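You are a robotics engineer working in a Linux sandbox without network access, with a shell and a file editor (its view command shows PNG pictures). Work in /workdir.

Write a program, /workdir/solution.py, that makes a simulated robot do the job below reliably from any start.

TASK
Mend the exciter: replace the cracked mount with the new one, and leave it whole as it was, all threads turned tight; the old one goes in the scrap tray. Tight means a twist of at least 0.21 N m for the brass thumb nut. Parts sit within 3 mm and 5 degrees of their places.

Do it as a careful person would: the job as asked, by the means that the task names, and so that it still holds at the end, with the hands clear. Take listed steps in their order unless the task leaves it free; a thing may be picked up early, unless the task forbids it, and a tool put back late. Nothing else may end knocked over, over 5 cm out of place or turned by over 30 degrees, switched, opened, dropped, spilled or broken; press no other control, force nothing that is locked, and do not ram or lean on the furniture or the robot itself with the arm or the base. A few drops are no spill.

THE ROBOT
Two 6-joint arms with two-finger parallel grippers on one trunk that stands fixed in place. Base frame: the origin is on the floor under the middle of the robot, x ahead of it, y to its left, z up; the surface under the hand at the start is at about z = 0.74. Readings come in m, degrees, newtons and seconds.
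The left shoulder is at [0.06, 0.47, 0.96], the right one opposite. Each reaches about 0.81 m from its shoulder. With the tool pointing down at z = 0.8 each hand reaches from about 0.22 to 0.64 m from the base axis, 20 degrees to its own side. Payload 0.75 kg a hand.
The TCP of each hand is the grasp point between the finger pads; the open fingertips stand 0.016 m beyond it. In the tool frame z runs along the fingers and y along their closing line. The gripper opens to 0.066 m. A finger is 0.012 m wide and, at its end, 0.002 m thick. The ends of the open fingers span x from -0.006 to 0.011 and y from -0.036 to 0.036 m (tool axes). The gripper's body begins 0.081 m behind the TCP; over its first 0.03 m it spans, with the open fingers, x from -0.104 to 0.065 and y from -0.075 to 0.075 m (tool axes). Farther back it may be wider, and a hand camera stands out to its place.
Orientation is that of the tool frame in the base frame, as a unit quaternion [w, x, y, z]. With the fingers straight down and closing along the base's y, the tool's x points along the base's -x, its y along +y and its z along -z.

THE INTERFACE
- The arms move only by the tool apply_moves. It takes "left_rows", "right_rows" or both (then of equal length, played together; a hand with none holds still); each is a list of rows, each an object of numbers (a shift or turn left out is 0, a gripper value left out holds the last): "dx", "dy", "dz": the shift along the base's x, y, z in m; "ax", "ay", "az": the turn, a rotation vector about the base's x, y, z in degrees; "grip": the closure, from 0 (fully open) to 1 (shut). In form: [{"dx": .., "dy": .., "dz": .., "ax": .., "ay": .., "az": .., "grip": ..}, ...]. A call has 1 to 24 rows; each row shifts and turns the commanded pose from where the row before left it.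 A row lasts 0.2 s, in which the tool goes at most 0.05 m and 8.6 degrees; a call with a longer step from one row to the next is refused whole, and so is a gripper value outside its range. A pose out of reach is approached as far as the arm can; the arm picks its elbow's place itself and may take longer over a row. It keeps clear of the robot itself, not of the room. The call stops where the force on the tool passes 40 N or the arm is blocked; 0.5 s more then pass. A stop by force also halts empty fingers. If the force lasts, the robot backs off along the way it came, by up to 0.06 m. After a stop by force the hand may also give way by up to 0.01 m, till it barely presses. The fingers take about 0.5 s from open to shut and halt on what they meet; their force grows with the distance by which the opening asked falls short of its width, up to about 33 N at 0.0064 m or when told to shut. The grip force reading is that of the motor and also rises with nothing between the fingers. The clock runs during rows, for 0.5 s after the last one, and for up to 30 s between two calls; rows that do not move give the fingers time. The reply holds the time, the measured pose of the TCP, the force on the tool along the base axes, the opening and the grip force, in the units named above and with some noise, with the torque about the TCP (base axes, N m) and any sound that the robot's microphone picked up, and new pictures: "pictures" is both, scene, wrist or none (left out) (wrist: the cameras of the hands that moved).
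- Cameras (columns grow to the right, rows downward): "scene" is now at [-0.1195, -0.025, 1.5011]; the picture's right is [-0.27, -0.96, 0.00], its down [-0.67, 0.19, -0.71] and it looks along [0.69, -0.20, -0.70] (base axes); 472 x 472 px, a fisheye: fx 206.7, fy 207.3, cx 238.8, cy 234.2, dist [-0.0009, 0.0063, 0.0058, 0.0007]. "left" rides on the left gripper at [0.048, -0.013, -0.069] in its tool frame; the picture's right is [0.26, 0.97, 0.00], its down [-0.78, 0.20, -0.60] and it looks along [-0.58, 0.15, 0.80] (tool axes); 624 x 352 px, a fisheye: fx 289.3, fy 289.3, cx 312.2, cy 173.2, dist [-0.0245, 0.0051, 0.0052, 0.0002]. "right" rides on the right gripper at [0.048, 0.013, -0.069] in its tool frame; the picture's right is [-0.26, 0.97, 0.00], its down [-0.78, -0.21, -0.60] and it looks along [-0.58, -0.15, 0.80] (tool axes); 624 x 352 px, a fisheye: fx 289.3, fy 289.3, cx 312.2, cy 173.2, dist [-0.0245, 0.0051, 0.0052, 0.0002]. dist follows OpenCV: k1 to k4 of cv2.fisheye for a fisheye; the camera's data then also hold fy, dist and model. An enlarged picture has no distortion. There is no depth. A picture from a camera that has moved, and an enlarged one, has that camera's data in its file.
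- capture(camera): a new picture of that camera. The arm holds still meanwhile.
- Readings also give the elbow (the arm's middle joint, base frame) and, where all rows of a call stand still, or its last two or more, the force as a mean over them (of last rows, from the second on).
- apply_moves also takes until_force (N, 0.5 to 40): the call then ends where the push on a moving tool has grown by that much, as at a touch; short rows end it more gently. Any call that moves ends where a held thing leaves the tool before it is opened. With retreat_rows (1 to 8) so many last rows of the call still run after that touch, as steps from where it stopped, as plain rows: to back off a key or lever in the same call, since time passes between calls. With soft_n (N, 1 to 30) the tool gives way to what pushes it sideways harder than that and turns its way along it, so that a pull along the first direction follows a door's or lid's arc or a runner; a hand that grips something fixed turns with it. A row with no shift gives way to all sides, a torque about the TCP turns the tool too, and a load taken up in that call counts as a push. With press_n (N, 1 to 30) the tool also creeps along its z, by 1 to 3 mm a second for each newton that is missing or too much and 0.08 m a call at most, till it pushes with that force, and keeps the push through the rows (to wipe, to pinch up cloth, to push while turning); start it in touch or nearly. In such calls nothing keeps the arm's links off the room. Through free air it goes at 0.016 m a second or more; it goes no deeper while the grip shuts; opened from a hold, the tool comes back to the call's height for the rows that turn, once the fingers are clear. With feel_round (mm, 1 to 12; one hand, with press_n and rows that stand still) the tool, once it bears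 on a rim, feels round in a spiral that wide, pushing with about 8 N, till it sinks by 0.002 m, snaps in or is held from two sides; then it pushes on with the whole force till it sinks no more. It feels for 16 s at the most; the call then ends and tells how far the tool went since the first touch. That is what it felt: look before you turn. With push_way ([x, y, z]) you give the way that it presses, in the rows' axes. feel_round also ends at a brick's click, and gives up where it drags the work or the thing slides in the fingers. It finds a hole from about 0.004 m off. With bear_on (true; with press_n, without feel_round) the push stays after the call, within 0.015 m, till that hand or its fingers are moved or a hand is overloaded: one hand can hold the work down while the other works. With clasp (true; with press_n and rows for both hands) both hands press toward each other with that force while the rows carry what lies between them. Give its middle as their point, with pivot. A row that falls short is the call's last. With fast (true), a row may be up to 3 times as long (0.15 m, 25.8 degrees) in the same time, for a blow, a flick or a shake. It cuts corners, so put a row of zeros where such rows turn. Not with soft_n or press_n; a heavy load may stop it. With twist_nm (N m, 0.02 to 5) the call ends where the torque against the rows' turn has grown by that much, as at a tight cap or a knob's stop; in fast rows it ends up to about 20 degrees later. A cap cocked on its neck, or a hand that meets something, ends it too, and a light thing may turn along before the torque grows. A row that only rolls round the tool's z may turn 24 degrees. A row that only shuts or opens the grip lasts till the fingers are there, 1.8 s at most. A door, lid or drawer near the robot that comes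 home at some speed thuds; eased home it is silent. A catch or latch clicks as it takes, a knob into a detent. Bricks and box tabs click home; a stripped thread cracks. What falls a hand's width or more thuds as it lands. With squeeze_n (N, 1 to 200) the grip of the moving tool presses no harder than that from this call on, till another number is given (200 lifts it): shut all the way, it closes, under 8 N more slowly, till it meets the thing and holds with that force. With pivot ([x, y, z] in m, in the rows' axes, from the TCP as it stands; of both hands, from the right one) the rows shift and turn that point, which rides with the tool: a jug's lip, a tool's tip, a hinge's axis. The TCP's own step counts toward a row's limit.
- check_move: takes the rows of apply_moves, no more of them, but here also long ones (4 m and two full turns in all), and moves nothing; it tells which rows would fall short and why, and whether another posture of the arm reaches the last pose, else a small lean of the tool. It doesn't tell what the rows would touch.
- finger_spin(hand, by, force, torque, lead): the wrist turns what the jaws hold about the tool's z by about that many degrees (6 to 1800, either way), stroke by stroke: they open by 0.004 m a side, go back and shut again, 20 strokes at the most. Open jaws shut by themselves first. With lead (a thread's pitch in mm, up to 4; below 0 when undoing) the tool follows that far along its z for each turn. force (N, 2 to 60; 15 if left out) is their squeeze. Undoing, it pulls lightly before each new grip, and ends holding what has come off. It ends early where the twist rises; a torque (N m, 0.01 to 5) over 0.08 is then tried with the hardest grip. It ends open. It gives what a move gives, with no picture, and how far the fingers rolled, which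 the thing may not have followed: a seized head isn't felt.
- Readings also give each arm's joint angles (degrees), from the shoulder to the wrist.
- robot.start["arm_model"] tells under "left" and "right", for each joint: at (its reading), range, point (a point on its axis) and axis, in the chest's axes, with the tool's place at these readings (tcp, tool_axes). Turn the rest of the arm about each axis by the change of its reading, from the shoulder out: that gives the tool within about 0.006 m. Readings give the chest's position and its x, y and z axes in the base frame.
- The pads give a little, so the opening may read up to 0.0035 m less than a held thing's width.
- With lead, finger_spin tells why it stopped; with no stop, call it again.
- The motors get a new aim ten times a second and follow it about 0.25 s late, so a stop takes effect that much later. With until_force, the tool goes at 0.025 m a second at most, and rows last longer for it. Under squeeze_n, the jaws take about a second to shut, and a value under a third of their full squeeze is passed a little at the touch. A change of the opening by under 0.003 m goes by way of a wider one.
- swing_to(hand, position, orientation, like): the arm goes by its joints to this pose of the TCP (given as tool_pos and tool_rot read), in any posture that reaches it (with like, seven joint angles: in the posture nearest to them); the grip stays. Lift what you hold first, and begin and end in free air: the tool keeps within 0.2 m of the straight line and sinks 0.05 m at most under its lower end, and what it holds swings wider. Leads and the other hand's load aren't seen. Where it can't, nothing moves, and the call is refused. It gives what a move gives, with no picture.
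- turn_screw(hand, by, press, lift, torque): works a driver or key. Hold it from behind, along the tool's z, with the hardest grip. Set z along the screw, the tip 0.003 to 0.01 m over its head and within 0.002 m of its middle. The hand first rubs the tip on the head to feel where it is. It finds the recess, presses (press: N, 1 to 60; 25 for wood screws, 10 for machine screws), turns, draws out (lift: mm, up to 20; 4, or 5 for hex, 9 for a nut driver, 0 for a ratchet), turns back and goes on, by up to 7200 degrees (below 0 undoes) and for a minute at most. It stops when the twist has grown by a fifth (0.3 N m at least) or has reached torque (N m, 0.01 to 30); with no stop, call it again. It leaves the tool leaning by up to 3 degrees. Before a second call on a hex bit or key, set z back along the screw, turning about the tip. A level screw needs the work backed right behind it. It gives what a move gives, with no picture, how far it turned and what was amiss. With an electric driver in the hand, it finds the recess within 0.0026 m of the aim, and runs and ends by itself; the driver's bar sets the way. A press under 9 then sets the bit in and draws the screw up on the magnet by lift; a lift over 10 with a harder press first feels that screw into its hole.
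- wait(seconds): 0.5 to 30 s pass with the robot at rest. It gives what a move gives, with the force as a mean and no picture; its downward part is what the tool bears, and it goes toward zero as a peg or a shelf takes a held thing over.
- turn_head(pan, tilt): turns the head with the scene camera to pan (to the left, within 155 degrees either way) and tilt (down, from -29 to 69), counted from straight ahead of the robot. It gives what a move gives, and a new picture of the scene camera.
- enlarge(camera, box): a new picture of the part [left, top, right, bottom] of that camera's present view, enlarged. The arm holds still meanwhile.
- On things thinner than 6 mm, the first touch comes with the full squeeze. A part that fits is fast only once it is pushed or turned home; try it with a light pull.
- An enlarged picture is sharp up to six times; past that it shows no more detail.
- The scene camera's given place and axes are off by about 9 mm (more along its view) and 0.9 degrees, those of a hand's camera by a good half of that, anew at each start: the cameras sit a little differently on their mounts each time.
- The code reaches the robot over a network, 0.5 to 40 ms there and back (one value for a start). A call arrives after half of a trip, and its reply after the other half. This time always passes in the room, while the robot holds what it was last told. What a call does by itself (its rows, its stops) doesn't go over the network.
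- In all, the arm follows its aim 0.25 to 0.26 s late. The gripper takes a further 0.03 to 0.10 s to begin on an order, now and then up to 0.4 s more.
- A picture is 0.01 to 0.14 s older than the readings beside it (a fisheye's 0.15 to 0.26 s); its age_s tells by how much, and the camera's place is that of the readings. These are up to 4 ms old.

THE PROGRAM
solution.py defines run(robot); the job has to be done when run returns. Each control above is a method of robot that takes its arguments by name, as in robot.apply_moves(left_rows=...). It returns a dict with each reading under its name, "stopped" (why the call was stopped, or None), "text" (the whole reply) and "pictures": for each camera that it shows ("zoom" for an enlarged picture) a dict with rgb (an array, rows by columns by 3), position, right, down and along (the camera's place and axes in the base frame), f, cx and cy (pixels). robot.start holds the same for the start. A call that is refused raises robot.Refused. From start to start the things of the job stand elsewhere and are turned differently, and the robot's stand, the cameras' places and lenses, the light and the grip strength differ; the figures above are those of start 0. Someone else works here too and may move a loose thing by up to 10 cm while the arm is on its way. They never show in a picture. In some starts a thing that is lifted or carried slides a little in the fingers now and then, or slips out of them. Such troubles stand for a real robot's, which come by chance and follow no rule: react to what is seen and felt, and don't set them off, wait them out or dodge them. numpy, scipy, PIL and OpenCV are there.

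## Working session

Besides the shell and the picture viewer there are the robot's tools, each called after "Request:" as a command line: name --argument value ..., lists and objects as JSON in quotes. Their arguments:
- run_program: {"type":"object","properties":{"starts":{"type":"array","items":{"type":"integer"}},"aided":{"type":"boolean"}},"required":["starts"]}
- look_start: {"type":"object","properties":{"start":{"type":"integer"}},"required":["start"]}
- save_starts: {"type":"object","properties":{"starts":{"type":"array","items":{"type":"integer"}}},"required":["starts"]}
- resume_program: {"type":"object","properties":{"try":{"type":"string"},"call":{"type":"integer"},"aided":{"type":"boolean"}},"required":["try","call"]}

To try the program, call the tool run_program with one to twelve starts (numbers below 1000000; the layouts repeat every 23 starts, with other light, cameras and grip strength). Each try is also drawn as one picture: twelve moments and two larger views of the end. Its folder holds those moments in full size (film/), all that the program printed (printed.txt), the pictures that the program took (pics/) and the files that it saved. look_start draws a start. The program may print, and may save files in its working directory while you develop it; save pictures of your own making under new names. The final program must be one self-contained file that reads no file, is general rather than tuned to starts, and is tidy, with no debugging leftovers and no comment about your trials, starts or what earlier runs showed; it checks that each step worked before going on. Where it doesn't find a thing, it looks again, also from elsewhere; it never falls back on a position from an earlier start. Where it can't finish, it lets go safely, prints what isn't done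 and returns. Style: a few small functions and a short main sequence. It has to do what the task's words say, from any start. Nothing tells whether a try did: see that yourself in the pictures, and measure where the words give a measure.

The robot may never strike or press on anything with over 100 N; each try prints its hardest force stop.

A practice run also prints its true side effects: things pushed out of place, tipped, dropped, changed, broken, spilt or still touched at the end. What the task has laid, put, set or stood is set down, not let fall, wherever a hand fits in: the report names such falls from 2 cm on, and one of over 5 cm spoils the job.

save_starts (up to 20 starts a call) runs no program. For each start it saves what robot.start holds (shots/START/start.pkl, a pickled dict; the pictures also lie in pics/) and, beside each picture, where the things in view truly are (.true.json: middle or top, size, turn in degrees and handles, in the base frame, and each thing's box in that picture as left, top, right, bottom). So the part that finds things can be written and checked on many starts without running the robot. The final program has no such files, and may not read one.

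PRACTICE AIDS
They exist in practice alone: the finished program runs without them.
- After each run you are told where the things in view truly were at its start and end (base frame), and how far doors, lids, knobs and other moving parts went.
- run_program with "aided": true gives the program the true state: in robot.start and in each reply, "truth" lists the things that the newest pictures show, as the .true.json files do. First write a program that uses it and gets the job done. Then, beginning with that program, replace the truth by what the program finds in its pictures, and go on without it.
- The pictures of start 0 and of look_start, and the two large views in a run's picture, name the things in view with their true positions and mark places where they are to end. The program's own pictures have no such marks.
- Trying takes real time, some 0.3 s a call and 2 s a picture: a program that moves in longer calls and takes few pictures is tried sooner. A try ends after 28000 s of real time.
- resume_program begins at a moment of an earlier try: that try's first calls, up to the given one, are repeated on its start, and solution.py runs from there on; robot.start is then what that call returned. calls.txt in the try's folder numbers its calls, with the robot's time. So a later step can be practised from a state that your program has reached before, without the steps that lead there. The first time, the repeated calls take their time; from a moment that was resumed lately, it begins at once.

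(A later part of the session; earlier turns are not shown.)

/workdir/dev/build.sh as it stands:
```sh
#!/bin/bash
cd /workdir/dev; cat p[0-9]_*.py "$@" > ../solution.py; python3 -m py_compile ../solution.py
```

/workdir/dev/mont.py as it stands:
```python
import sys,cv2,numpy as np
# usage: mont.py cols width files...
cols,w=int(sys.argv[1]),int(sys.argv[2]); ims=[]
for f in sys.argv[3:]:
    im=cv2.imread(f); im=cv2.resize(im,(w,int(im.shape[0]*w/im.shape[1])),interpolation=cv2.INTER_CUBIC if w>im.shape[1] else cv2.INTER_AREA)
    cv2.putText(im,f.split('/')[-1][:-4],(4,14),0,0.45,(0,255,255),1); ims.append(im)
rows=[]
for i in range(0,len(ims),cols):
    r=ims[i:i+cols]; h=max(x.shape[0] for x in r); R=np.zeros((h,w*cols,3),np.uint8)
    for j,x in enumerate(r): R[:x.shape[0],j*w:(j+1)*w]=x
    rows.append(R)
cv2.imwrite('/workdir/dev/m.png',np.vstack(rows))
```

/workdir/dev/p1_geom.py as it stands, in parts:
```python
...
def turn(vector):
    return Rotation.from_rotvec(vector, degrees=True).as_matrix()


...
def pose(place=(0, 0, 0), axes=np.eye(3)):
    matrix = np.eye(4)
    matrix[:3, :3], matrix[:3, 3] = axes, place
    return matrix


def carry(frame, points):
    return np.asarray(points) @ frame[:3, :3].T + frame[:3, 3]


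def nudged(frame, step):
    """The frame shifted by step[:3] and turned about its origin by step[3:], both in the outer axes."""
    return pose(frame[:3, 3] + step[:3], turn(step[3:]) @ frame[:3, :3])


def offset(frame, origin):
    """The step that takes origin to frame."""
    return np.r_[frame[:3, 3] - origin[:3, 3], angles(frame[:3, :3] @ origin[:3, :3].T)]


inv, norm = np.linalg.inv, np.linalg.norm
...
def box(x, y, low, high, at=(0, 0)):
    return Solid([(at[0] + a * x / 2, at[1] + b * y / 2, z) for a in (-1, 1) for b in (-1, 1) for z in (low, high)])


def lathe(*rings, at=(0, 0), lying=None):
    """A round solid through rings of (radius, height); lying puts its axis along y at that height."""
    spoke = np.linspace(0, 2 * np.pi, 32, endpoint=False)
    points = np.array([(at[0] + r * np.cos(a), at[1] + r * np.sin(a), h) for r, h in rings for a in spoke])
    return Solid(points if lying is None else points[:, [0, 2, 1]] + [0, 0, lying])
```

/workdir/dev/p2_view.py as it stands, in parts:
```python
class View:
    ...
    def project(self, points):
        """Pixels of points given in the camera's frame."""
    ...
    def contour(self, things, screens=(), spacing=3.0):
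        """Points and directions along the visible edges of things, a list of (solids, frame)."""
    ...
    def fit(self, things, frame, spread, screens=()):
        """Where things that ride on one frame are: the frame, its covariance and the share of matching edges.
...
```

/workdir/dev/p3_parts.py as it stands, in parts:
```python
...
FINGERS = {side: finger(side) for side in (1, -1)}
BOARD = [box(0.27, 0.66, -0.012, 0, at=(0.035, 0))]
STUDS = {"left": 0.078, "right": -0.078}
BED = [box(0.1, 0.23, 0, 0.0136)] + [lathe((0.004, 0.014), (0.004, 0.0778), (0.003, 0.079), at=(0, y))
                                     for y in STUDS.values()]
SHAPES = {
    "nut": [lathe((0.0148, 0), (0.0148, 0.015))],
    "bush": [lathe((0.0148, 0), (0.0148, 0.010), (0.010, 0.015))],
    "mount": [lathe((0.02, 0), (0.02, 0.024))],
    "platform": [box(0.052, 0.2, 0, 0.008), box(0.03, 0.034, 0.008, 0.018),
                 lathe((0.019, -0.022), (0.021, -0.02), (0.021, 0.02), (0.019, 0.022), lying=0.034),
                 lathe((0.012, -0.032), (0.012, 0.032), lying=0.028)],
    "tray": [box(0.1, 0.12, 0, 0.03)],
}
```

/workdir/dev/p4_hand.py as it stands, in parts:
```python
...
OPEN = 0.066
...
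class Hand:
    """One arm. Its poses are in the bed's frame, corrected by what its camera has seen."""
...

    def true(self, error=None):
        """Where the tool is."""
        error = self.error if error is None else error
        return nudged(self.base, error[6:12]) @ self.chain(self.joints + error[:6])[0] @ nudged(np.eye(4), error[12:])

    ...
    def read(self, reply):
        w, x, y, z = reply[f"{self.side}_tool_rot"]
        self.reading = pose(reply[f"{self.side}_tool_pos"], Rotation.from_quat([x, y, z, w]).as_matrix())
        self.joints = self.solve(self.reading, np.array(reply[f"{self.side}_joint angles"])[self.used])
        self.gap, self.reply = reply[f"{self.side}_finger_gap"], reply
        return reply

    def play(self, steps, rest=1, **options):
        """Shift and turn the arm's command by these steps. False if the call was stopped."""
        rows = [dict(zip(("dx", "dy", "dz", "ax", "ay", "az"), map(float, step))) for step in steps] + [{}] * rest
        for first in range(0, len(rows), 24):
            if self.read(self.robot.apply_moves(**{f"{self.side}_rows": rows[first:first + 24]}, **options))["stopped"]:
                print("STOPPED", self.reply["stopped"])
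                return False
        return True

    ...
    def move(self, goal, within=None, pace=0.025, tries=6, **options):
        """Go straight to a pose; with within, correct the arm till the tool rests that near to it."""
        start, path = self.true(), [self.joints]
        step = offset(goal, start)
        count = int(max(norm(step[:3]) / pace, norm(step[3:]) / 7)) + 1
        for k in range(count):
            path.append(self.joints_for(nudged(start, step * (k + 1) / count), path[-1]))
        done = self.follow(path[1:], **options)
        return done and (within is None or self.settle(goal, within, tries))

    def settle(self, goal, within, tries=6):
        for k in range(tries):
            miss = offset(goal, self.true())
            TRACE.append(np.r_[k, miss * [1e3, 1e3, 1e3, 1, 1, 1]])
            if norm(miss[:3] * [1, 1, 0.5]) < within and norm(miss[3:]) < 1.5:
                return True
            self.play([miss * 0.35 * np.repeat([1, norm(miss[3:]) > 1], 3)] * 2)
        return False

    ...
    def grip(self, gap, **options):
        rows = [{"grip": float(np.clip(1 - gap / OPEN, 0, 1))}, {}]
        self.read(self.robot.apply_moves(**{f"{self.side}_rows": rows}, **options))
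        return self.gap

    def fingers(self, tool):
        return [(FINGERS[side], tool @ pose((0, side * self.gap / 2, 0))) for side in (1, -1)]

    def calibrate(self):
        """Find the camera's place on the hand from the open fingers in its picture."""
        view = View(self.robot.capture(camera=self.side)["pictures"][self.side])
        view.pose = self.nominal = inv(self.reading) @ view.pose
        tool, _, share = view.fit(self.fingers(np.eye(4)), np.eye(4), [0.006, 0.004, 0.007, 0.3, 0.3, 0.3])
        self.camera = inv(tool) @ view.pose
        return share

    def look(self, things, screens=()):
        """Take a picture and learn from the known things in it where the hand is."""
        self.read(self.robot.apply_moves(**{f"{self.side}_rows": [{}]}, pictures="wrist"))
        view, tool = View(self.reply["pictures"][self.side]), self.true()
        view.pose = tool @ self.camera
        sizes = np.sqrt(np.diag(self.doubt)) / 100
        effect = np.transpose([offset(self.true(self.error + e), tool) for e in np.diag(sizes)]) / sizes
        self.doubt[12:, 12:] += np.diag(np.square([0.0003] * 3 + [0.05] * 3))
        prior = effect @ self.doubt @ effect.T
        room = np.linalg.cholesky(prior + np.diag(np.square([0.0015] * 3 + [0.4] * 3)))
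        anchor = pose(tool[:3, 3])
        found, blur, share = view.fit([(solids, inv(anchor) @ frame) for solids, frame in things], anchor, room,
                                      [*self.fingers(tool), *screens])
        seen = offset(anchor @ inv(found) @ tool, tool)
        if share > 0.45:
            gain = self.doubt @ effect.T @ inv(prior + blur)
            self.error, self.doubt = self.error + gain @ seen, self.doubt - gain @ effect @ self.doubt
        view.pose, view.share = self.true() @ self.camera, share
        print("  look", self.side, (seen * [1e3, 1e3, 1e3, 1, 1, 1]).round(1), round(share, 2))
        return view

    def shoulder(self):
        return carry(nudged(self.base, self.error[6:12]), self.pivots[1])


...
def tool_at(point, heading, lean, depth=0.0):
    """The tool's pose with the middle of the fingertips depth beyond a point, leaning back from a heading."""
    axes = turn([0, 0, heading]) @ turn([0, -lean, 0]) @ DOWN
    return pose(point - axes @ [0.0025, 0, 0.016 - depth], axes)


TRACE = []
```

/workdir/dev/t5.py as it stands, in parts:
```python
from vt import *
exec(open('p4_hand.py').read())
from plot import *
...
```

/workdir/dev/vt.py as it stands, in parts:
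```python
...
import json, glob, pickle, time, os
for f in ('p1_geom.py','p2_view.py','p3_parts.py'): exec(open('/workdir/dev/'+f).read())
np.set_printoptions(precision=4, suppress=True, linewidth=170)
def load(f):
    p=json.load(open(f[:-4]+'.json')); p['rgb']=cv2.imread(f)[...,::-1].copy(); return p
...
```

```bash
cd /workdir/dev; python3 - <<'E'
s=open('p3_parts.py').read()
a=s.index('BOARD = [')
s=s[:a]+'''STUDS = {"left": 0.078, "right": -0.078}
STUD_TOP = 0.079
SEATS = {"mount": 0.014, "platform": 0.038, "bush": 0.046, "nut": 0.061}
SHAPES = {
    "board": [box(0.27, 0.66, -0.012, 0, at=(0.035, 0))],
    "bed": [box(0.1, 0.23, 0, 0.0136),
            *[lathe((0.004, 0.014), (0.004, 0.0778), (0.003, STUD_TOP), at=(0, y)) for y in STUDS.values()]],
    "nut": [lathe((0.008, 0), (0.008, 0.005)), lathe((0.0148, 0.005), (0.0148, 0.015))],
    "bush": [lathe((0.015, 0), (0.015, 0.015))],
    "mount": [lathe((0.02, 0), (0.02, 0.024))],
    "platform": [box(0.052, 0.2, 0, 0.008), box(0.03, 0.034, 0.008, 0.018),
                 lathe((0.019, -0.022), (0.021, -0.02), (0.021, 0.02), (0.019, 0.022), lying=0.034),
                 lathe((0.012, -0.032), (0.012, 0.032), lying=0.028)],
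    "tray": [box(0.1, 0.12, 0, 0.03)],
}


class Part:
    """A thing with its place on whatever carries it: the bed, a hand or, with None, the bench."""

    def __init__(self, kind, place, on=None):
        self.kind, self.place, self.on = kind, place, on

    def frame(self):
        return self.place if self.on is None else self.on.frame() @ self.place

    def set(self, frame, on):
        self.place, self.on = frame if on is None else inv(on.frame()) @ frame, on

    def thing(self):
        return SHAPES[self.kind], self.frame()
'''
open('p3_parts.py','w').write(s)
s=open('p4_hand.py').read()
s=s.replace('def true(self','def frame(self').replace('self.true(','self.frame(')
s=s.replace('''        print("  look", self.side, (seen * [1e3, 1e3, 1e3, 1, 1, 1]).round(1), round(share, 2))
''','''        note("look", self.side, seen * MM, share)
''').replace('''            TRACE.append(np.r_[k, miss * [1e3, 1e3, 1e3, 1, 1, 1]])
''','').replace('\n\nTRACE = []\n','').replace('print("STOPPED", self.reply["stopped"])','note("STOPPED", self.reply["stopped"])')
s=s.replace('''            if norm(miss[:3] * [1, 1, 0.5]) < within and norm(miss[3:]) < 1.5:
                return True
            self.play([miss * 0.35 * np.repeat([1, norm(miss[3:]) > 1], 3)] * 2)
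''','''            if norm(miss[:2]) < within and norm(miss[3:]) < 1.5:
                return True
            self.play([miss * 0.35 * np.r_[1, 1, 0, [norm(miss[3:]) > 1] * 3]] * 2)
''')
open('p4_hand.py','w').write(s)
E
cat > dbg.py <<'E'


import pickle, os, time
np.set_printoptions(precision=4, suppress=True, linewidth=170)
MM = np.array([1e3, 1e3, 1e3, 1, 1, 1])
def fmt(a):
    if isinstance(a, np.ndarray): return '['+' '.join('%.1f' % x for x in a.ravel())+']'
    return '%.2f' % a if isinstance(a, float) else str(a)
def note(*a): print(' '.join(map(fmt, a)))
class Log:
    def __init__(s, robot): s.r = robot; s.log = []; s.start = robot.start; s.Refused = robot.Refused
    def __getattr__(s, name):
        if name.startswith('__'): raise AttributeError(name)
        def f(**kw):
            out = getattr(s.r, name)(**kw)
            rec = {k: v for k, v in out.items() if k != 'pictures'}
            rec['pictures'] = {c: {a: b for a, b in p.items() if a != 'rgb'} for c, p in (out.get('pictures') or {}).items()}
            s.log.append((name, kw, rec))
            return out
        return f
    def save(s): pickle.dump(s.log, open('log.pkl', 'wb'))
def truebed(o):
    t = [t for t in o['truth'] if t['name'] == 'exciter bed'][0]
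    return pose([*t['centre'][:2], 0.752], turn([0, 0, t['yaw']+90]))
def extra(o): return [l for l in o['text'].split('\n') if not l.startswith(('left', 'right', 'chest', 'head', 'clock'))]
def st(h, tag=''):
    o = h.reply; note(tag, h.side[0], 'tip', carry(h.frame(), [0.0025, 0, 0.016])*1e3, 'z', h.frame()[:2, 2]*57.3, 'F', np.array(o[h.side+'_contact_force']), 'Tz', o[h.side+'_ft_torque'][2], 'gap', h.gap*1e3, o[h.side+'_gripper_force'], 'q6 %.0f t %.1f' % (h.joints[5], o['clock']), extra(o) or '')
def snap(name, v, things, screens=(), k=1.25):
    im = cv2.resize(v.rgb[..., ::-1], None, fx=k, fy=k, interpolation=cv2.INTER_CUBIC)
    if things:
        P, _ = v.contour(things, screens, spacing=4.0)
        for u in v.project(carry(inv(v.pose), P)): cv2.circle(im, tuple(int(x) for x in ((u+.5)*k-.5)*16), 12, (0, 0, 255), -1, cv2.LINE_AA, 4)
    cv2.imwrite(f'{name}.png', im)
def tr(o, name, base):
    return [(carry(base, t['centre'])*1e3).round(0).astype(int).tolist()+[int(t['yaw']), t['tilt']] for t in o.get('truth', []) if t['name'] == name and 'centre' in t]
def dump(name, hands, parts):
    idx = lambda on: None if on is None else ('hand', on.side) if isinstance(on, Hand) else ('part', [k for k in parts if parts[k] is on][0])
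    pickle.dump(({h.side: {k: v for k, v in h.__dict__.items() if k not in ('robot', 'reply')} for h in hands}, {k: (p.kind, p.place, idx(p.on)) for k, p in parts.items()}), open(name+'.pkl', 'wb'))
    note('CHECKPOINT', name, 'calls', len(hands[0].robot.log), 't', max(h.reply['clock'] for h in hands))
def undump(f, r):
    H, P = pickle.load(open(f, 'rb')); hands = {}
    for s, d in H.items():
        h = hands[s] = Hand.__new__(Hand); h.__dict__.update(d); h.robot = r; h.read(r.start)
    parts = {k: Part(kind, place) for k, (kind, place, on) in P.items()}
    for k, (_, _, on) in P.items(): parts[k].on = None if on is None else (hands if on[0] == 'hand' else parts)[on[1]]
    return hands, parts
E
cat > x1.py <<'E'


UP = np.array([0, 0, 1.0, 0, 0, 0])
def heading(h, p): d = np.array(p)-h.shoulder(); return np.degrees(np.arctan2(d[1], d[0]))
def setup(r):
    base = inv(truebed(r.start)); hands = {s: Hand(r, s, base) for s in STUDS}
    bed = Part('bed', pose()); P = {'board': Part('board', pose()), 'bed': bed, 'platform': Part('platform', pose((0, 0, .038)), bed), 'tray': Part('tray', pose((-.025, -.245, 0)))}
    for s, y in STUDS.items():
        for k in ('mount', 'bush', 'nut'): P[s+' '+k] = Part(k, pose((0, y, SEATS[k])), bed)
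    for h in hands.values(): note('cal', h.calibrate())
    return hands, P
def rest(h): h.move(tool_at([-0.15, 0.35*np.sign(STUDS[h.side]), 0.22], -20*np.sign(STUDS[h.side]), 0))
def look(h, P, unsure=()):
    v = h.look([p.thing() for p in P.values() if not isinstance(p.on, Hand) and p not in unsure], [p.thing() for p in P.values() if p.on is h or p in unsure]); v.hand = h
    return v
def locate(v, P, part, spread):
    group = [p for p in P.values() if p is part or p.on is part]
    F, C, sh = v.fit([(SHAPES[p.kind], inv(part.frame()) @ p.frame()) for p in group], part.frame(), spread, [*v.hand.fingers(v.hand.frame()), *[p.thing() for p in P.values() if p not in group]])
    note('  locate', part.kind, offset(F, part.frame())*MM, '->', F[:3, 3]*1e3, sh)
    if sh > 0.4: part.set(F, part.on)
    return sh
FLAT = [.003, .003, .0003, .05, .05, 1]
def shot(name, v, P): snap(name, v, [p.thing() for p in P.values()], v.hand.fingers(v.hand.frame()))
def approach(h, P, part, z, lean, gap, hd=None, x=0.0025):
    def goal():
        c = carry(part.frame(), [0, 0, z]); return tool_at(c, heading(h, c) if hd is None else hd, lean) @ pose((0.0025-x, 0, 0))
    h.grip(gap, squeeze_n=200)
    for dz in (0.06, 0.022):
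        h.move(nudged(goal(), UP*dz)); v = look(h, P); locate(v, P, part.on or part, FLAT)
    h.settle(nudged(goal(), UP*0.022), 0.001); h.move(goal(), 0.001, pace=0.006); st(h, 'at'); return goal()
def strokes(h, way, n, squeeze, gap, half=45):
    axis = h.reading[:3, 2]
    def roll(d): k = int(abs(d)/23)+1; return [dict(zip(('ax', 'ay', 'az'), (axis*d/k).tolist()))]*k+[{}]
    rows = [*roll(-way*half), {'grip': 1.0}, *roll(2*way*half), {'grip': 1-gap/OPEN}, *roll(-way*half)]
    for _ in range(n): h.read(h.robot.apply_moves(**{h.side+'_rows': rows}, squeeze_n=squeeze))
def lift(h, P, part, dz, squeeze=15, pace=0.006):
    h.grip(0, squeeze_n=squeeze); h.play([], rest=2); st(h, 'shut'); part.set(part.frame(), h); g = nudged(h.frame(), UP*dz); h.move(g, pace=pace); st(h, 'lifted')
    v = look(h, P); locate(v, P, part, [.002, .002, .002, 3, 3, 1]); return v
def put(h, P, part, at, gap):
    R = turn([0, 0, heading(h, at)-heading(h, part.frame()[:3, 3])])
    up = np.degrees(np.cross(part.frame()[:3, 2], [0, 0, 1]))
    goal = pose(at, (R if part.kind != 'platform' else np.eye(3)) @ turn(up) @ part.frame()[:3, :3]) @ inv(part.place)
    h.move(nudged(goal, UP*(h.frame()[2, 3]-goal[2, 3]))); h.move(nudged(goal, UP*0.02)); v = look(h, P); locate(v, P, part, [.002, .002, .002, 3, 3, 1])
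    h.move(nudged(goal, -UP*0.005), pace=0.004); st(h, 'down'); note('  part z', part.frame()[:3, 3]*1e3)
    part.set(pose([*part.frame()[:2, 3], at[2]], turn([0, 0, np.degrees(np.arctan2(*part.frame()[1::-1, 0]))])), None)
    h.grip(gap); st(h, 'open'); h.move(nudged(h.frame(), UP*0.03)); v = look(h, P, [part]); locate(v, P, part, FLAT); h.move(nudged(h.frame(), UP*(0.15-h.frame()[2, 3]))); return v
E
cat > e9.py <<'E'
def run(robot):
    r = Log(robot); hands, P = setup(r); base = hands['left'].base
    try:
        for s, lean, sg in (('right', 5, -1), ('left', 16, 1)):
            h = hands[s]; rest(hands['left' if s == 'right' else 'right']); nut = P[s+' nut']
            approach(h, P, nut, 0.007, lean, 0.041, x=0.001)
            h.roll(12); h.grip(0)
            for i in range(8): h.roll(-3); st(h, ' loosen')
            h.grip(0.041); h.roll(12)
            for i in range(7):
                strokes(h, -1, 4, 6, 0.039); st(h, 'spun'); v = look(h, P, [nut]); locate(v, P, P['bed'], FLAT); locate(v, P, nut, [.0003, .0003, .002, .3, .3, .1]); note(tr(h.reply, 'brass thumb nut', base))
            shot(s+'0', v, P); dump(s+'_spun', list(hands.values()), P)
            shot(s+'1', lift(h, P, nut, 0.035), P)
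            shot(s+'2', put(h, P, nut, [0.0, sg*0.16, 0], 0.045), P)
            approach(h, P, P[s+' bush'], 0.006, 18, 0.044)
            shot(s+'3', lift(h, P, P[s+' bush'], 0.05), P)
            shot(s+'4', put(h, P, P[s+' bush'], [-0.075, sg*0.07, 0], 0.045), P)
        dump('bare', list(hands.values()), P)
    finally:
        r.save()
E
./build.sh dbg.py x1.py e9.py
```

```text
(no output)
```

Request:
run_program --starts '[0]' --aided true

```text
start 0: the program ran to its end; ended at 496 s after 193 calls; force stops 3, the hardest at 40 N; side effects: none; picture: runs/013_start0/film.png
truly, at the start (base frame, m): exciter bed middle [0.495, -0.085, 0.791], turned -90.0 degrees; motor platform middle [0.495, -0.085, 0.817], turned -90.0 degrees; mount middle [0.381, 0.117, 0.759], turned -5.0 degrees; top bush middle [0.495, -0.007, 0.805], turned -90.0 degrees; mount middle [0.495, -0.163, 0.778], turned -90.0 degrees; top bush middle [0.495, -0.163, 0.805], turned -90.0 degrees; brass thumb nut middle [0.495, -0.007, 0.82], turned -90.0 degrees; brass thumb nut middle [0.495, -0.163, 0.82], turned -90.0 degrees; cracked mount middle [0.495, -0.007, 0.778], turned -90.0 degrees; scrap tray top [0.47, -0.33, 0.756], turned -90.0 degrees; scrap tray middle [0.47, -0.33, 0.767], turned -90.0 degrees; exciter repair board middle [0.53, -0.085, 0.746], turned -90.0 degrees
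truly, at the end (base frame, m): exciter bed middle [0.503, -0.025, 0.791], turned -88.0 degrees; motor platform middle [0.503, -0.025, 0.817], turned -88.0 degrees; mount middle [0.381, 0.117, 0.759], turned -5.0 degrees; top bush middle [0.5, 0.053, 0.805], turned 61.0 degrees; mount middle [0.506, -0.103, 0.778], turned -89.0 degrees; top bush middle [0.42, -0.154, 0.759], turned -69.0 degrees; brass thumb nut middle [0.5, -0.243, 0.759], turned -15.0 degrees; cracked mount middle [0.501, 0.053, 0.778], turned -87.0 degrees; scrap tray top [0.468, -0.34, 0.756], turned -92.0 degrees; exciter repair board middle [0.53, -0.085, 0.746], turned -90.0 degrees; scrap tray middle [0.468, -0.34, 0.767], turned -92.0 degrees; exciter leaflet middle [0.785, -0.052, 0.873], turned -90.0 degrees
asured one
look left [-1.5 1.9 -0.6 0.3 0.1 0.1] 0.57
  locate nut [2.4 -2.4 6.4 1.7 2.9 0.0] -> [-3.8 143.8 63.3] 0.74
STOPPED stopped in row 13 (left hand): the force on the tool passed its limit at 40 N (the readings are from after the stop); the commanded pose is now the measured one
down l tip [2.5 142.1 50.5] z [14.1 -13.0] F [2.8 -1.1 6.1] Tz -0.05 gap 27.50 13.80 q6 -9 t 457.5 ['stops so far: 3, the hardest at 40 N', 'stopped in row 13 (left hand): the force on the tool passed its limit at 40 N (the readings are from after the stop); the commanded pose is now the measured one']
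  part z [3.5 140.3 62.7]
open l tip [5.1 144.4 51.6] z [14.3 -12.9] F [-1.9 3.8 0.4] Tz -0.01 gap 45.40 0.00 q6 -9 t 459.4 ['stops so far: 3, the hardest at 40 N']
look left [-4.6 1.7 1.4 -0.2 -0.3 -0.2] 0.43
  locate nut [3.7 0.4 0.0 0.0 0.0 -0.0] -> [7.2 140.6 0.0] 0.35
look left [-5.5 -1.1 -0.2 0.1 -0.6 -0.0] 0.30
  locate bed [9.0 5.3 -0.0 -0.0 0.0 1.0] -> [10.5 3.0 0.2] 0.31
look left [-4.8 0.8 -0.9 -0.1 -0.7 -0.1] 0.32
  locate bed [8.6 8.9 -0.1 -0.0 -0.0 1.1] -> [10.0 6.7 0.1] 0.30
STOPPED stopped in row 3 (left hand): the held thing left the tool; the commanded pose is now the measured one
at l tip [0.4 82.4 54.9] z [11.6 -12.1] F [1.3 -0.3 1.2] Tz 0.04 gap 44.60 0.30 q6 2 t 479.2 ['stops so far: 3, the hardest at 40 N']
shut l tip [0.8 82.8 54.8] z [11.9 -12.1] F [3.3 -3.2 4.2] Tz 0.06 gap 42.90 12.00 q6 2 t 481.2 ['stops so far: 3, the hardest at 40 N']
STOPPED stopped in row 8 (left hand): the held thing left the tool; the commanded pose is now the measured one
lifted l tip [3.2 75.6 99.6] z [12.3 -13.0] F [1.2 -2.2 0.1] Tz 0.03 gap 17.10 0.10 q6 1 t 483.2 ['stops so far: 3, the hardest at 40 N', 'stopped in row 8 (left hand): the held thing left the tool; the commanded pose is now the measured one']
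look left [-3.0 2.4 -0.1 0.5 0.2 -0.3] 0.34
  locate bush [3.0 2.4 0.3 -2.4 1.9 -0.0] -> [5.1 71.8 91.0] 0.30
look left [-1.1 -0.5 -1.8 -0.1 0.1 0.0] 0.39
  locate bush [2.7 2.2 0.3 -1.8 2.3 -0.0] -> [-73.1 75.3 14.6] 0.20
down l tip [-73.9 74.6 7.1] z [11.3 -13.6] F [-2.4 4.1 3.6] Tz 0.02 gap 0.00 0.20 q6 2 t 490.4 ['stops so far: 3, the hardest at 40 N']
  part z [-75.1 67.6 -1.5]
open l tip [-73.7 75.0 6.6] z [11.4 -13.5] F [2.8 -3.7 0.1] Tz -0.03 gap 45.70 0.00 q6 2 t 492.1 ['stops so far: 3, the hardest at 40 N']
look left [-3.9 0.7 -4.5 0.7 -0.0 -0.2] 0.34
  locate bush [-9.0 -1.6 -0.0 0.0 -0.0 -0.0] -> [-84.1 66.0 -0.0] 0.02
CHECKPOINT bare calls 193 t 496.20
```

```bash
cd /workdir/runs/013_start0; cut -c1-170 printed.txt | grep -v -e '^look' -e 'locate bed' | head -100; python3 ../../dev/mont.py 3 520 right0.png right1.png right2.png right3.png right4.png left0.png left1.png left2.png left3.png
```

```text
cal 0.83
cal 0.85
at r tip [-0.8 -79.1 66.1] z [4.1 2.9] F [-10.4 -6.5 1.9] Tz -0.04 gap 41.10 0.10 q6 -2 t 18.6 
 loosen r tip [-0.1 -78.1 65.7] z [4.1 2.5] F [-5.7 -3.5 2.7] Tz -0.15 gap 27.30 33.40 q6 8 t 21.6 
 loosen r tip [-0.0 -78.1 65.7] z [4.0 2.6] F [-7.8 -4.5 3.0] Tz -0.14 gap 27.30 33.10 q6 5 t 22.5 
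 loosen r tip [-0.1 -78.1 65.7] z [4.0 2.6] F [-6.0 -5.2 2.5] Tz -0.12 gap 27.30 33.30 q6 2 t 23.4 
 loosen r tip [-0.1 -78.0 65.7] z [4.1 2.6] F [-7.5 -6.4 4.0] Tz -0.08 gap 27.30 32.90 q6 -1 t 24.3 
 loosen r tip [-0.1 -78.2 65.7] z [4.0 2.6] F [-6.8 -4.9 3.8] Tz -0.12 gap 27.30 33.00 q6 -4 t 25.3 
 loosen r tip [-0.0 -78.1 65.7] z [3.9 2.6] F [-7.9 -6.3 4.0] Tz -0.08 gap 27.00 32.90 q6 -8 t 26.2 
 loosen r tip [-0.1 -78.1 65.7] z [3.9 2.6] F [-11.7 -7.3 1.5] Tz -0.11 gap 27.00 32.90 q6 -11 t 27.1 
 loosen r tip [-0.1 -78.1 65.7] z [3.7 2.7] F [-5.4 -3.8 3.1] Tz -0.06 gap 27.00 33.60 q6 -14 t 28.0 
spun r tip [0.8 -78.3 63.7] z [3.9 2.4] F [-6.8 -4.7 0.8] Tz 0.01 gap 38.80 0.20 q6 -2 t 46.8 
  locate nut [-0.0 0.0 1.2 0.0 0.0 0.0] -> [0.5 -77.9 62.3] 0.84
[[0, -78, 70, -81, 0]]
spun r tip [0.8 -79.5 61.0] z [3.6 2.4] F [3.9 2.1 2.1] Tz -0.01 gap 38.40 0.00 q6 -2 t 65.5 
  locate nut [-0.0 -0.1 1.2 0.0 0.0 0.0] -> [0.5 -78.0 63.6] 0.85
[[0, -78, 71, -86, 0]]
spun r tip [1.6 -79.2 61.5] z [3.6 2.3] F [4.2 2.2 2.0] Tz 0.02 gap 38.80 0.10 q6 -3 t 83.0 
  locate nut [0.0 0.1 1.0 -0.0 0.0 -0.0] -> [0.5 -77.9 64.7] 0.82
[[0, -78, 72, -81, 0]]
spun r tip [1.7 -79.4 62.1] z [3.6 2.3] F [-3.7 -2.7 1.4] Tz -0.01 gap 39.10 0.00 q6 -3 t 100.8 
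  locate nut [0.1 -0.0 1.5 0.0 0.1 -0.0] -> [0.6 -77.9 66.2] 0.84
[[0, -78, 73, -81, 0]]
spun r tip [2.9 -78.7 62.7] z [3.7 2.5] F [5.3 2.2 2.4] Tz 0.06 gap 39.30 0.00 q6 -3 t 123.8 
  locate nut [-0.0 0.1 1.5 -0.0 0.0 0.0] -> [0.7 -77.7 67.8] 0.85
[[1, -78, 75, -79, 0]]
spun r tip [0.5 -79.0 60.4] z [3.8 2.2] F [0.5 0.4 -0.1] Tz 0.00 gap 38.60 0.00 q6 -2 t 146.6 
  locate nut [-0.0 -0.1 0.3 -0.0 0.0 -0.0] -> [0.7 -77.8 68.4] 0.85
[[1, -78, 76, 171, 0]]
spun r tip [-0.1 -79.4 59.6] z [3.7 2.2] F [-4.6 -2.4 -0.4] Tz 0.00 gap 38.30 0.10 q6 -2 t 164.9 
  locate nut [-0.2 0.0 0.2 -0.0 -0.1 -0.0] -> [0.5 -77.7 68.6] 0.82
[[1, -78, 76, -7, 0]]
CHECKPOINT right_spun calls 62 t 165.60
shut r tip [-0.3 -78.8 59.6] z [3.7 2.0] F [-5.1 -3.6 1.0] Tz -0.05 gap 27.10 12.10 q6 -2 t 168.8 
lifted r tip [3.1 -76.1 103.8] z [4.4 2.7] F [0.8 0.2 -7.5] Tz -0.02 gap 28.00 14.60 q6 -2 t 170.7 
  locate nut [-0.1 -0.9 -3.7 -1.2 -0.8 -0.0] -> [3.7 -75.4 109.2] 0.72
  locate nut [0.6 0.3 -0.6 1.5 -1.8 -0.0] -> [-2.9 -159.5 20.5] 0.78
down r tip [1.9 -157.4 1.4] z [4.0 2.7] F [-19.4 -6.9 22.7] Tz -0.10 gap 27.60 14.60 q6 -3 t 178.5 
  part z [3.1 -157.1 6.1]
open r tip [0.7 -152.1 1.5] z [4.1 2.9] F [-12.1 -0.9 22.6] Tz -0.21 gap 44.10 0.00 q6 -2 t 179.6 
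  locate nut [1.9 -0.8 0.1 -0.0 -0.0 0.0] -> [5.0 -157.9 0.1] 0.88
at r tip [-0.1 -77.7 50.7] z [14.2 10.4] F [-9.8 -6.8 1.6] Tz -0.02 gap 44.80 0.10 q6 -4 t 199.5 
shut r tip [0.2 -77.3 50.9] z [14.2 10.4] F [-5.1 -3.9 1.2] Tz 0.03 gap 27.30 13.10 q6 -5 t 202.3 
lifted r tip [3.4 -74.6 107.6] z [14.9 10.5] F [0.3 0.4 -6.1] Tz -0.04 gap 27.30 12.80 q6 -4 t 204.9 
  locate bush [-0.0 0.7 0.1 0.3 0.2 0.0] -> [3.6 -74.4 103.2] 0.75
  locate bush [-0.3 -0.1 0.3 0.0 -0.0 0.0] -> [-76.7 -74.7 14.8] 0.73
down r tip [-74.9 -68.5 3.7] z [12.9 11.7] F [-7.1 -7.3 11.0] Tz 0.03 gap 27.20 12.40 q6 -5 t 212.6 
  part z [-74.6 -68.4 -0.1]
open r tip [-75.5 -67.1 2.2] z [13.0 11.7] F [-5.8 -4.6 8.2] Tz -0.04 gap 45.40 0.00 q6 -4 t 213.7 
  locate bush [-0.3 0.2 -0.1 0.0 -0.0 0.0] -> [-74.8 -68.2 -0.1] 0.92
at l tip [-0.9 79.2 48.5] z [10.3 -11.3] F [13.5 -13.5 9.4] Tz 0.09 gap 41.20 0.00 q6 -1 t 236.0 
 loosen l tip [-1.2 77.4 49.4] z [10.3 -11.8] F [-13.9 15.5 0.1] Tz -0.63 gap 28.00 32.80 q6 -12 t 239.0 
 loosen l tip [-1.1 77.7 49.5] z [10.3 -11.7] F [2.6 -1.2 3.9] Tz -0.80 gap 28.10 33.10 q6 -10 t 239.9 
 loosen l tip [-1.4 78.1 49.3] z [10.3 -11.5] F [-4.4 6.0 3.0] Tz -0.72 gap 28.50 33.30 q6 -7 t 240.8 
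 loosen l tip [-1.4 78.3 49.3] z [10.3 -11.3] F [13.6 -13.6 9.1] Tz -0.64 gap 28.80 33.20 q6 -3 t 241.8 
 loosen l tip [-1.2 78.1 49.3] z [10.6 -11.2] F [10.4 -11.7 6.7] Tz -0.62 gap 28.70 33.30 q6 -0 t 242.7 
 loosen l tip [-1.4 78.1 49.3] z [10.5 -11.3] F [2.2 -1.3 4.7] Tz -0.63 gap 28.80 33.50 q6 3 t 243.6 
 loosen l tip [-1.2 78.0 49.2] z [10.7 -11.4] F [14.2 -15.0 10.1] Tz -0.52 gap 28.80 33.00 q6 6 t 244.5 
 loosen l tip [-1.2 77.9 49.4] z [10.8 -11.5] F [15.4 -16.1 8.7] Tz -0.46 gap 28.80 33.00 q6 9 t 245.4 
spun l tip [-3.5 78.9 51.1] z [9.7 -11.4] F [-12.0 11.8 -0.6] Tz 0.02 gap 39.10 0.00 q6 -10 t 264.1 
  locate nut [-0.0 -0.1 -0.3 0.1 0.1 -0.0] -> [-0.3 78.2 60.9] 0.79
[[1, 77, 68, -72, 0], [5, -158, 7, -15, 0]]
spun l tip [-3.7 77.8 51.9] z [9.7 -11.5] F [-15.7 16.6 -0.7] Tz 0.01 gap 39.30 0.00 q6 -9 t 298.4 
  locate nut [-0.0 -0.2 -0.2 0.1 0.1 -0.0] -> [-0.3 78.0 60.6] 0.78
[[1, 77, 69, -7, 0], [5, -158, 7, -15, 0]]
spun l tip [-3.8 79.6 48.7] z [9.4 -11.3] F [-6.6 6.6 -0.7] Tz 0.02 gap 39.30 0.10 q6 -10 t 320.7 
  locate nut [-0.0 -0.1 0.2 0.1 0.1 -0.0] -> [-0.6 77.1 61.0] 0.77
[[1, 77, 69, 42, 0], [5, -158, 7, -15, 0]]
spun l tip [-4.2 76.0 48.9] z [9.8 -11.7] F [17.4 -18.4 4.9] Tz 0.02 gap 38.80 0.20 q6 -9 t 354.7 
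  locate nut [-0.1 -0.0 0.0 0.0 0.0 -0.0] -> [0.4 76.4 60.8] 0.77
[[1, 78, 69, 139, 0], [5, -158, 7, -15, 0]]
spun l tip [-2.6 76.4 49.0] z [9.7 -11.6] F [17.6 -19.8 4.3] Tz 0.03 gap 38.90 0.10 q6 -9 t 380.1 
  locate nut [0.0 0.0 0.5 0.0 0.0 -0.0] -> [0.2 76.2 61.5] 0.82
[[0, 78, 70, -99, 0], [5, -158, 7, -15, 0]]
spun l tip [-4.4 75.1 49.1] z [9.5 -11.9] F [2.2 -3.9 1.1] Tz 0.07 gap 39.60 0.20 q6 -9 t 413.8 
  locate nut [-0.1 0.0 0.3 -0.0 0.0 0.0] -> [0.3 75.8 61.8] 0.75
[[0, 78, 70, 38, 0], [5, -158, 7, -15, 0]]
spun l tip [-2.1 75.8 51.4] z [9.6 -11.5] F [9.8 -9.7 1.6] Tz 0.06 gap 38.70 0.10 q6 -9 t 443.5 
  locate nut [0.1 0.1 0.8 -0.0 0.0 -0.0] -> [0.3 75.5 62.5] 0.73
[[0, 78, 71, 176, 0], [5, -158, 7, -15, 0]]
CHECKPOINT left_spun calls 157 t 444.20
shut l tip [-1.5 77.4 49.0] z [9.4 -11.5] F [-12.0 13.9 0.0] Tz -0.04 gap 27.50 12.50 q6 -10 t 447.3 
STOPPED stopped in row 4 (left hand): the force on the tool passed its limit at 40 N (the readings are from after the stop); the commanded pose is now the measured one
lifted l tip [-4.4 78.5 57.5] z [8.3 -10.2] F [15.2 -14.4 3.8] Tz -0.01 gap 27.50 16.00 q6 -10 t 448.6 ['stops so far: 1, the hardest at 40 N', 'stopped in row 4 (left ha
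  locate nut [-2.8 2.2 -7.6 -1.1 0.7 0.0] -> [-1.6 75.3 63.0] 0.80
STOPPED stopped in row 4 (left hand): the force on the tool passed its limit at 40 N (the readings are from after the stop); the commanded pose is now the measured one
  locate nut [2.4 -2.4 6.4 1.7 2.9 0.0] -> [-3.8 143.8 63.3] 0.74
STOPPED stopped in row 13 (left hand): the force on the tool passed its limit at 40 N (the readings are from after the stop); the commanded pose is now the measured one
down l tip [2.5 142.1 50.5] z [14.1 -13.0] F [2.8 -1.1 6.1] Tz -0.05 gap 27.50 13.80 q6 -9 t 457.5 ['stops so far: 3, the hardest at 40 N', 'stopped in row 13 (left hand)
  part z [3.5 140.3 62.7]
open l tip [5.1 144.4 51.6] z [14.3 -12.9] F [-1.9 3.8 0.4] Tz -0.01 gap 45.40 0.00 q6 -9 t 459.4 ['stops so far: 3, the hardest at 40 N']
  locate nut [3.7 0.4 0.0 0.0 0.0 -0.0] -> [7.2 140.6 0.0] 0.35
STOPPED stopped in row 3 (left hand): the held thing left the tool; the commanded pose is now the measured one
at l tip [0.4 82.4 54.9] z [11.6 -12.1] F [1.3 -0.3 1.2] Tz 0.04 gap 44.60 0.30 q6 2 t 479.2 ['stops so far: 3, the hardest at 40 N']
shut l tip [0.8 82.8 54.8] z [11.9 -12.1] F [3.3 -3.2 4.2] Tz 0.06 gap 42.90 12.00 q6 2 t 481.2 ['stops so far: 3, the hardest at 40 N']
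STOPPED stopped in row 8 (left hand): the held thing left the tool; the commanded pose is now the measured one
lifted l tip [3.2 75.6 99.6] z [12.3 -13.0] F [1.2 -2.2 0.1] Tz 0.03 gap 17.10 0.10 q6 1 t 483.2 ['stops so far: 3, the hardest at 40 N', 'stopped in row 8 (left hand): t
  locate bush [3.0 2.4 0.3 -2.4 1.9 -0.0] -> [5.1 71.8 91.0] 0.30
  locate bush [2.7 2.2 0.3 -1.8 2.3 -0.0] -> [-73.1 75.3 14.6] 0.20
down l tip [-73.9 74.6 7.1] z [11.3 -13.6] F [-2.4 4.1 3.6] Tz 0.02 gap 0.00 0.20 q6 2 t 490.4 ['stops so far: 3, the hardest at 40 N']
```

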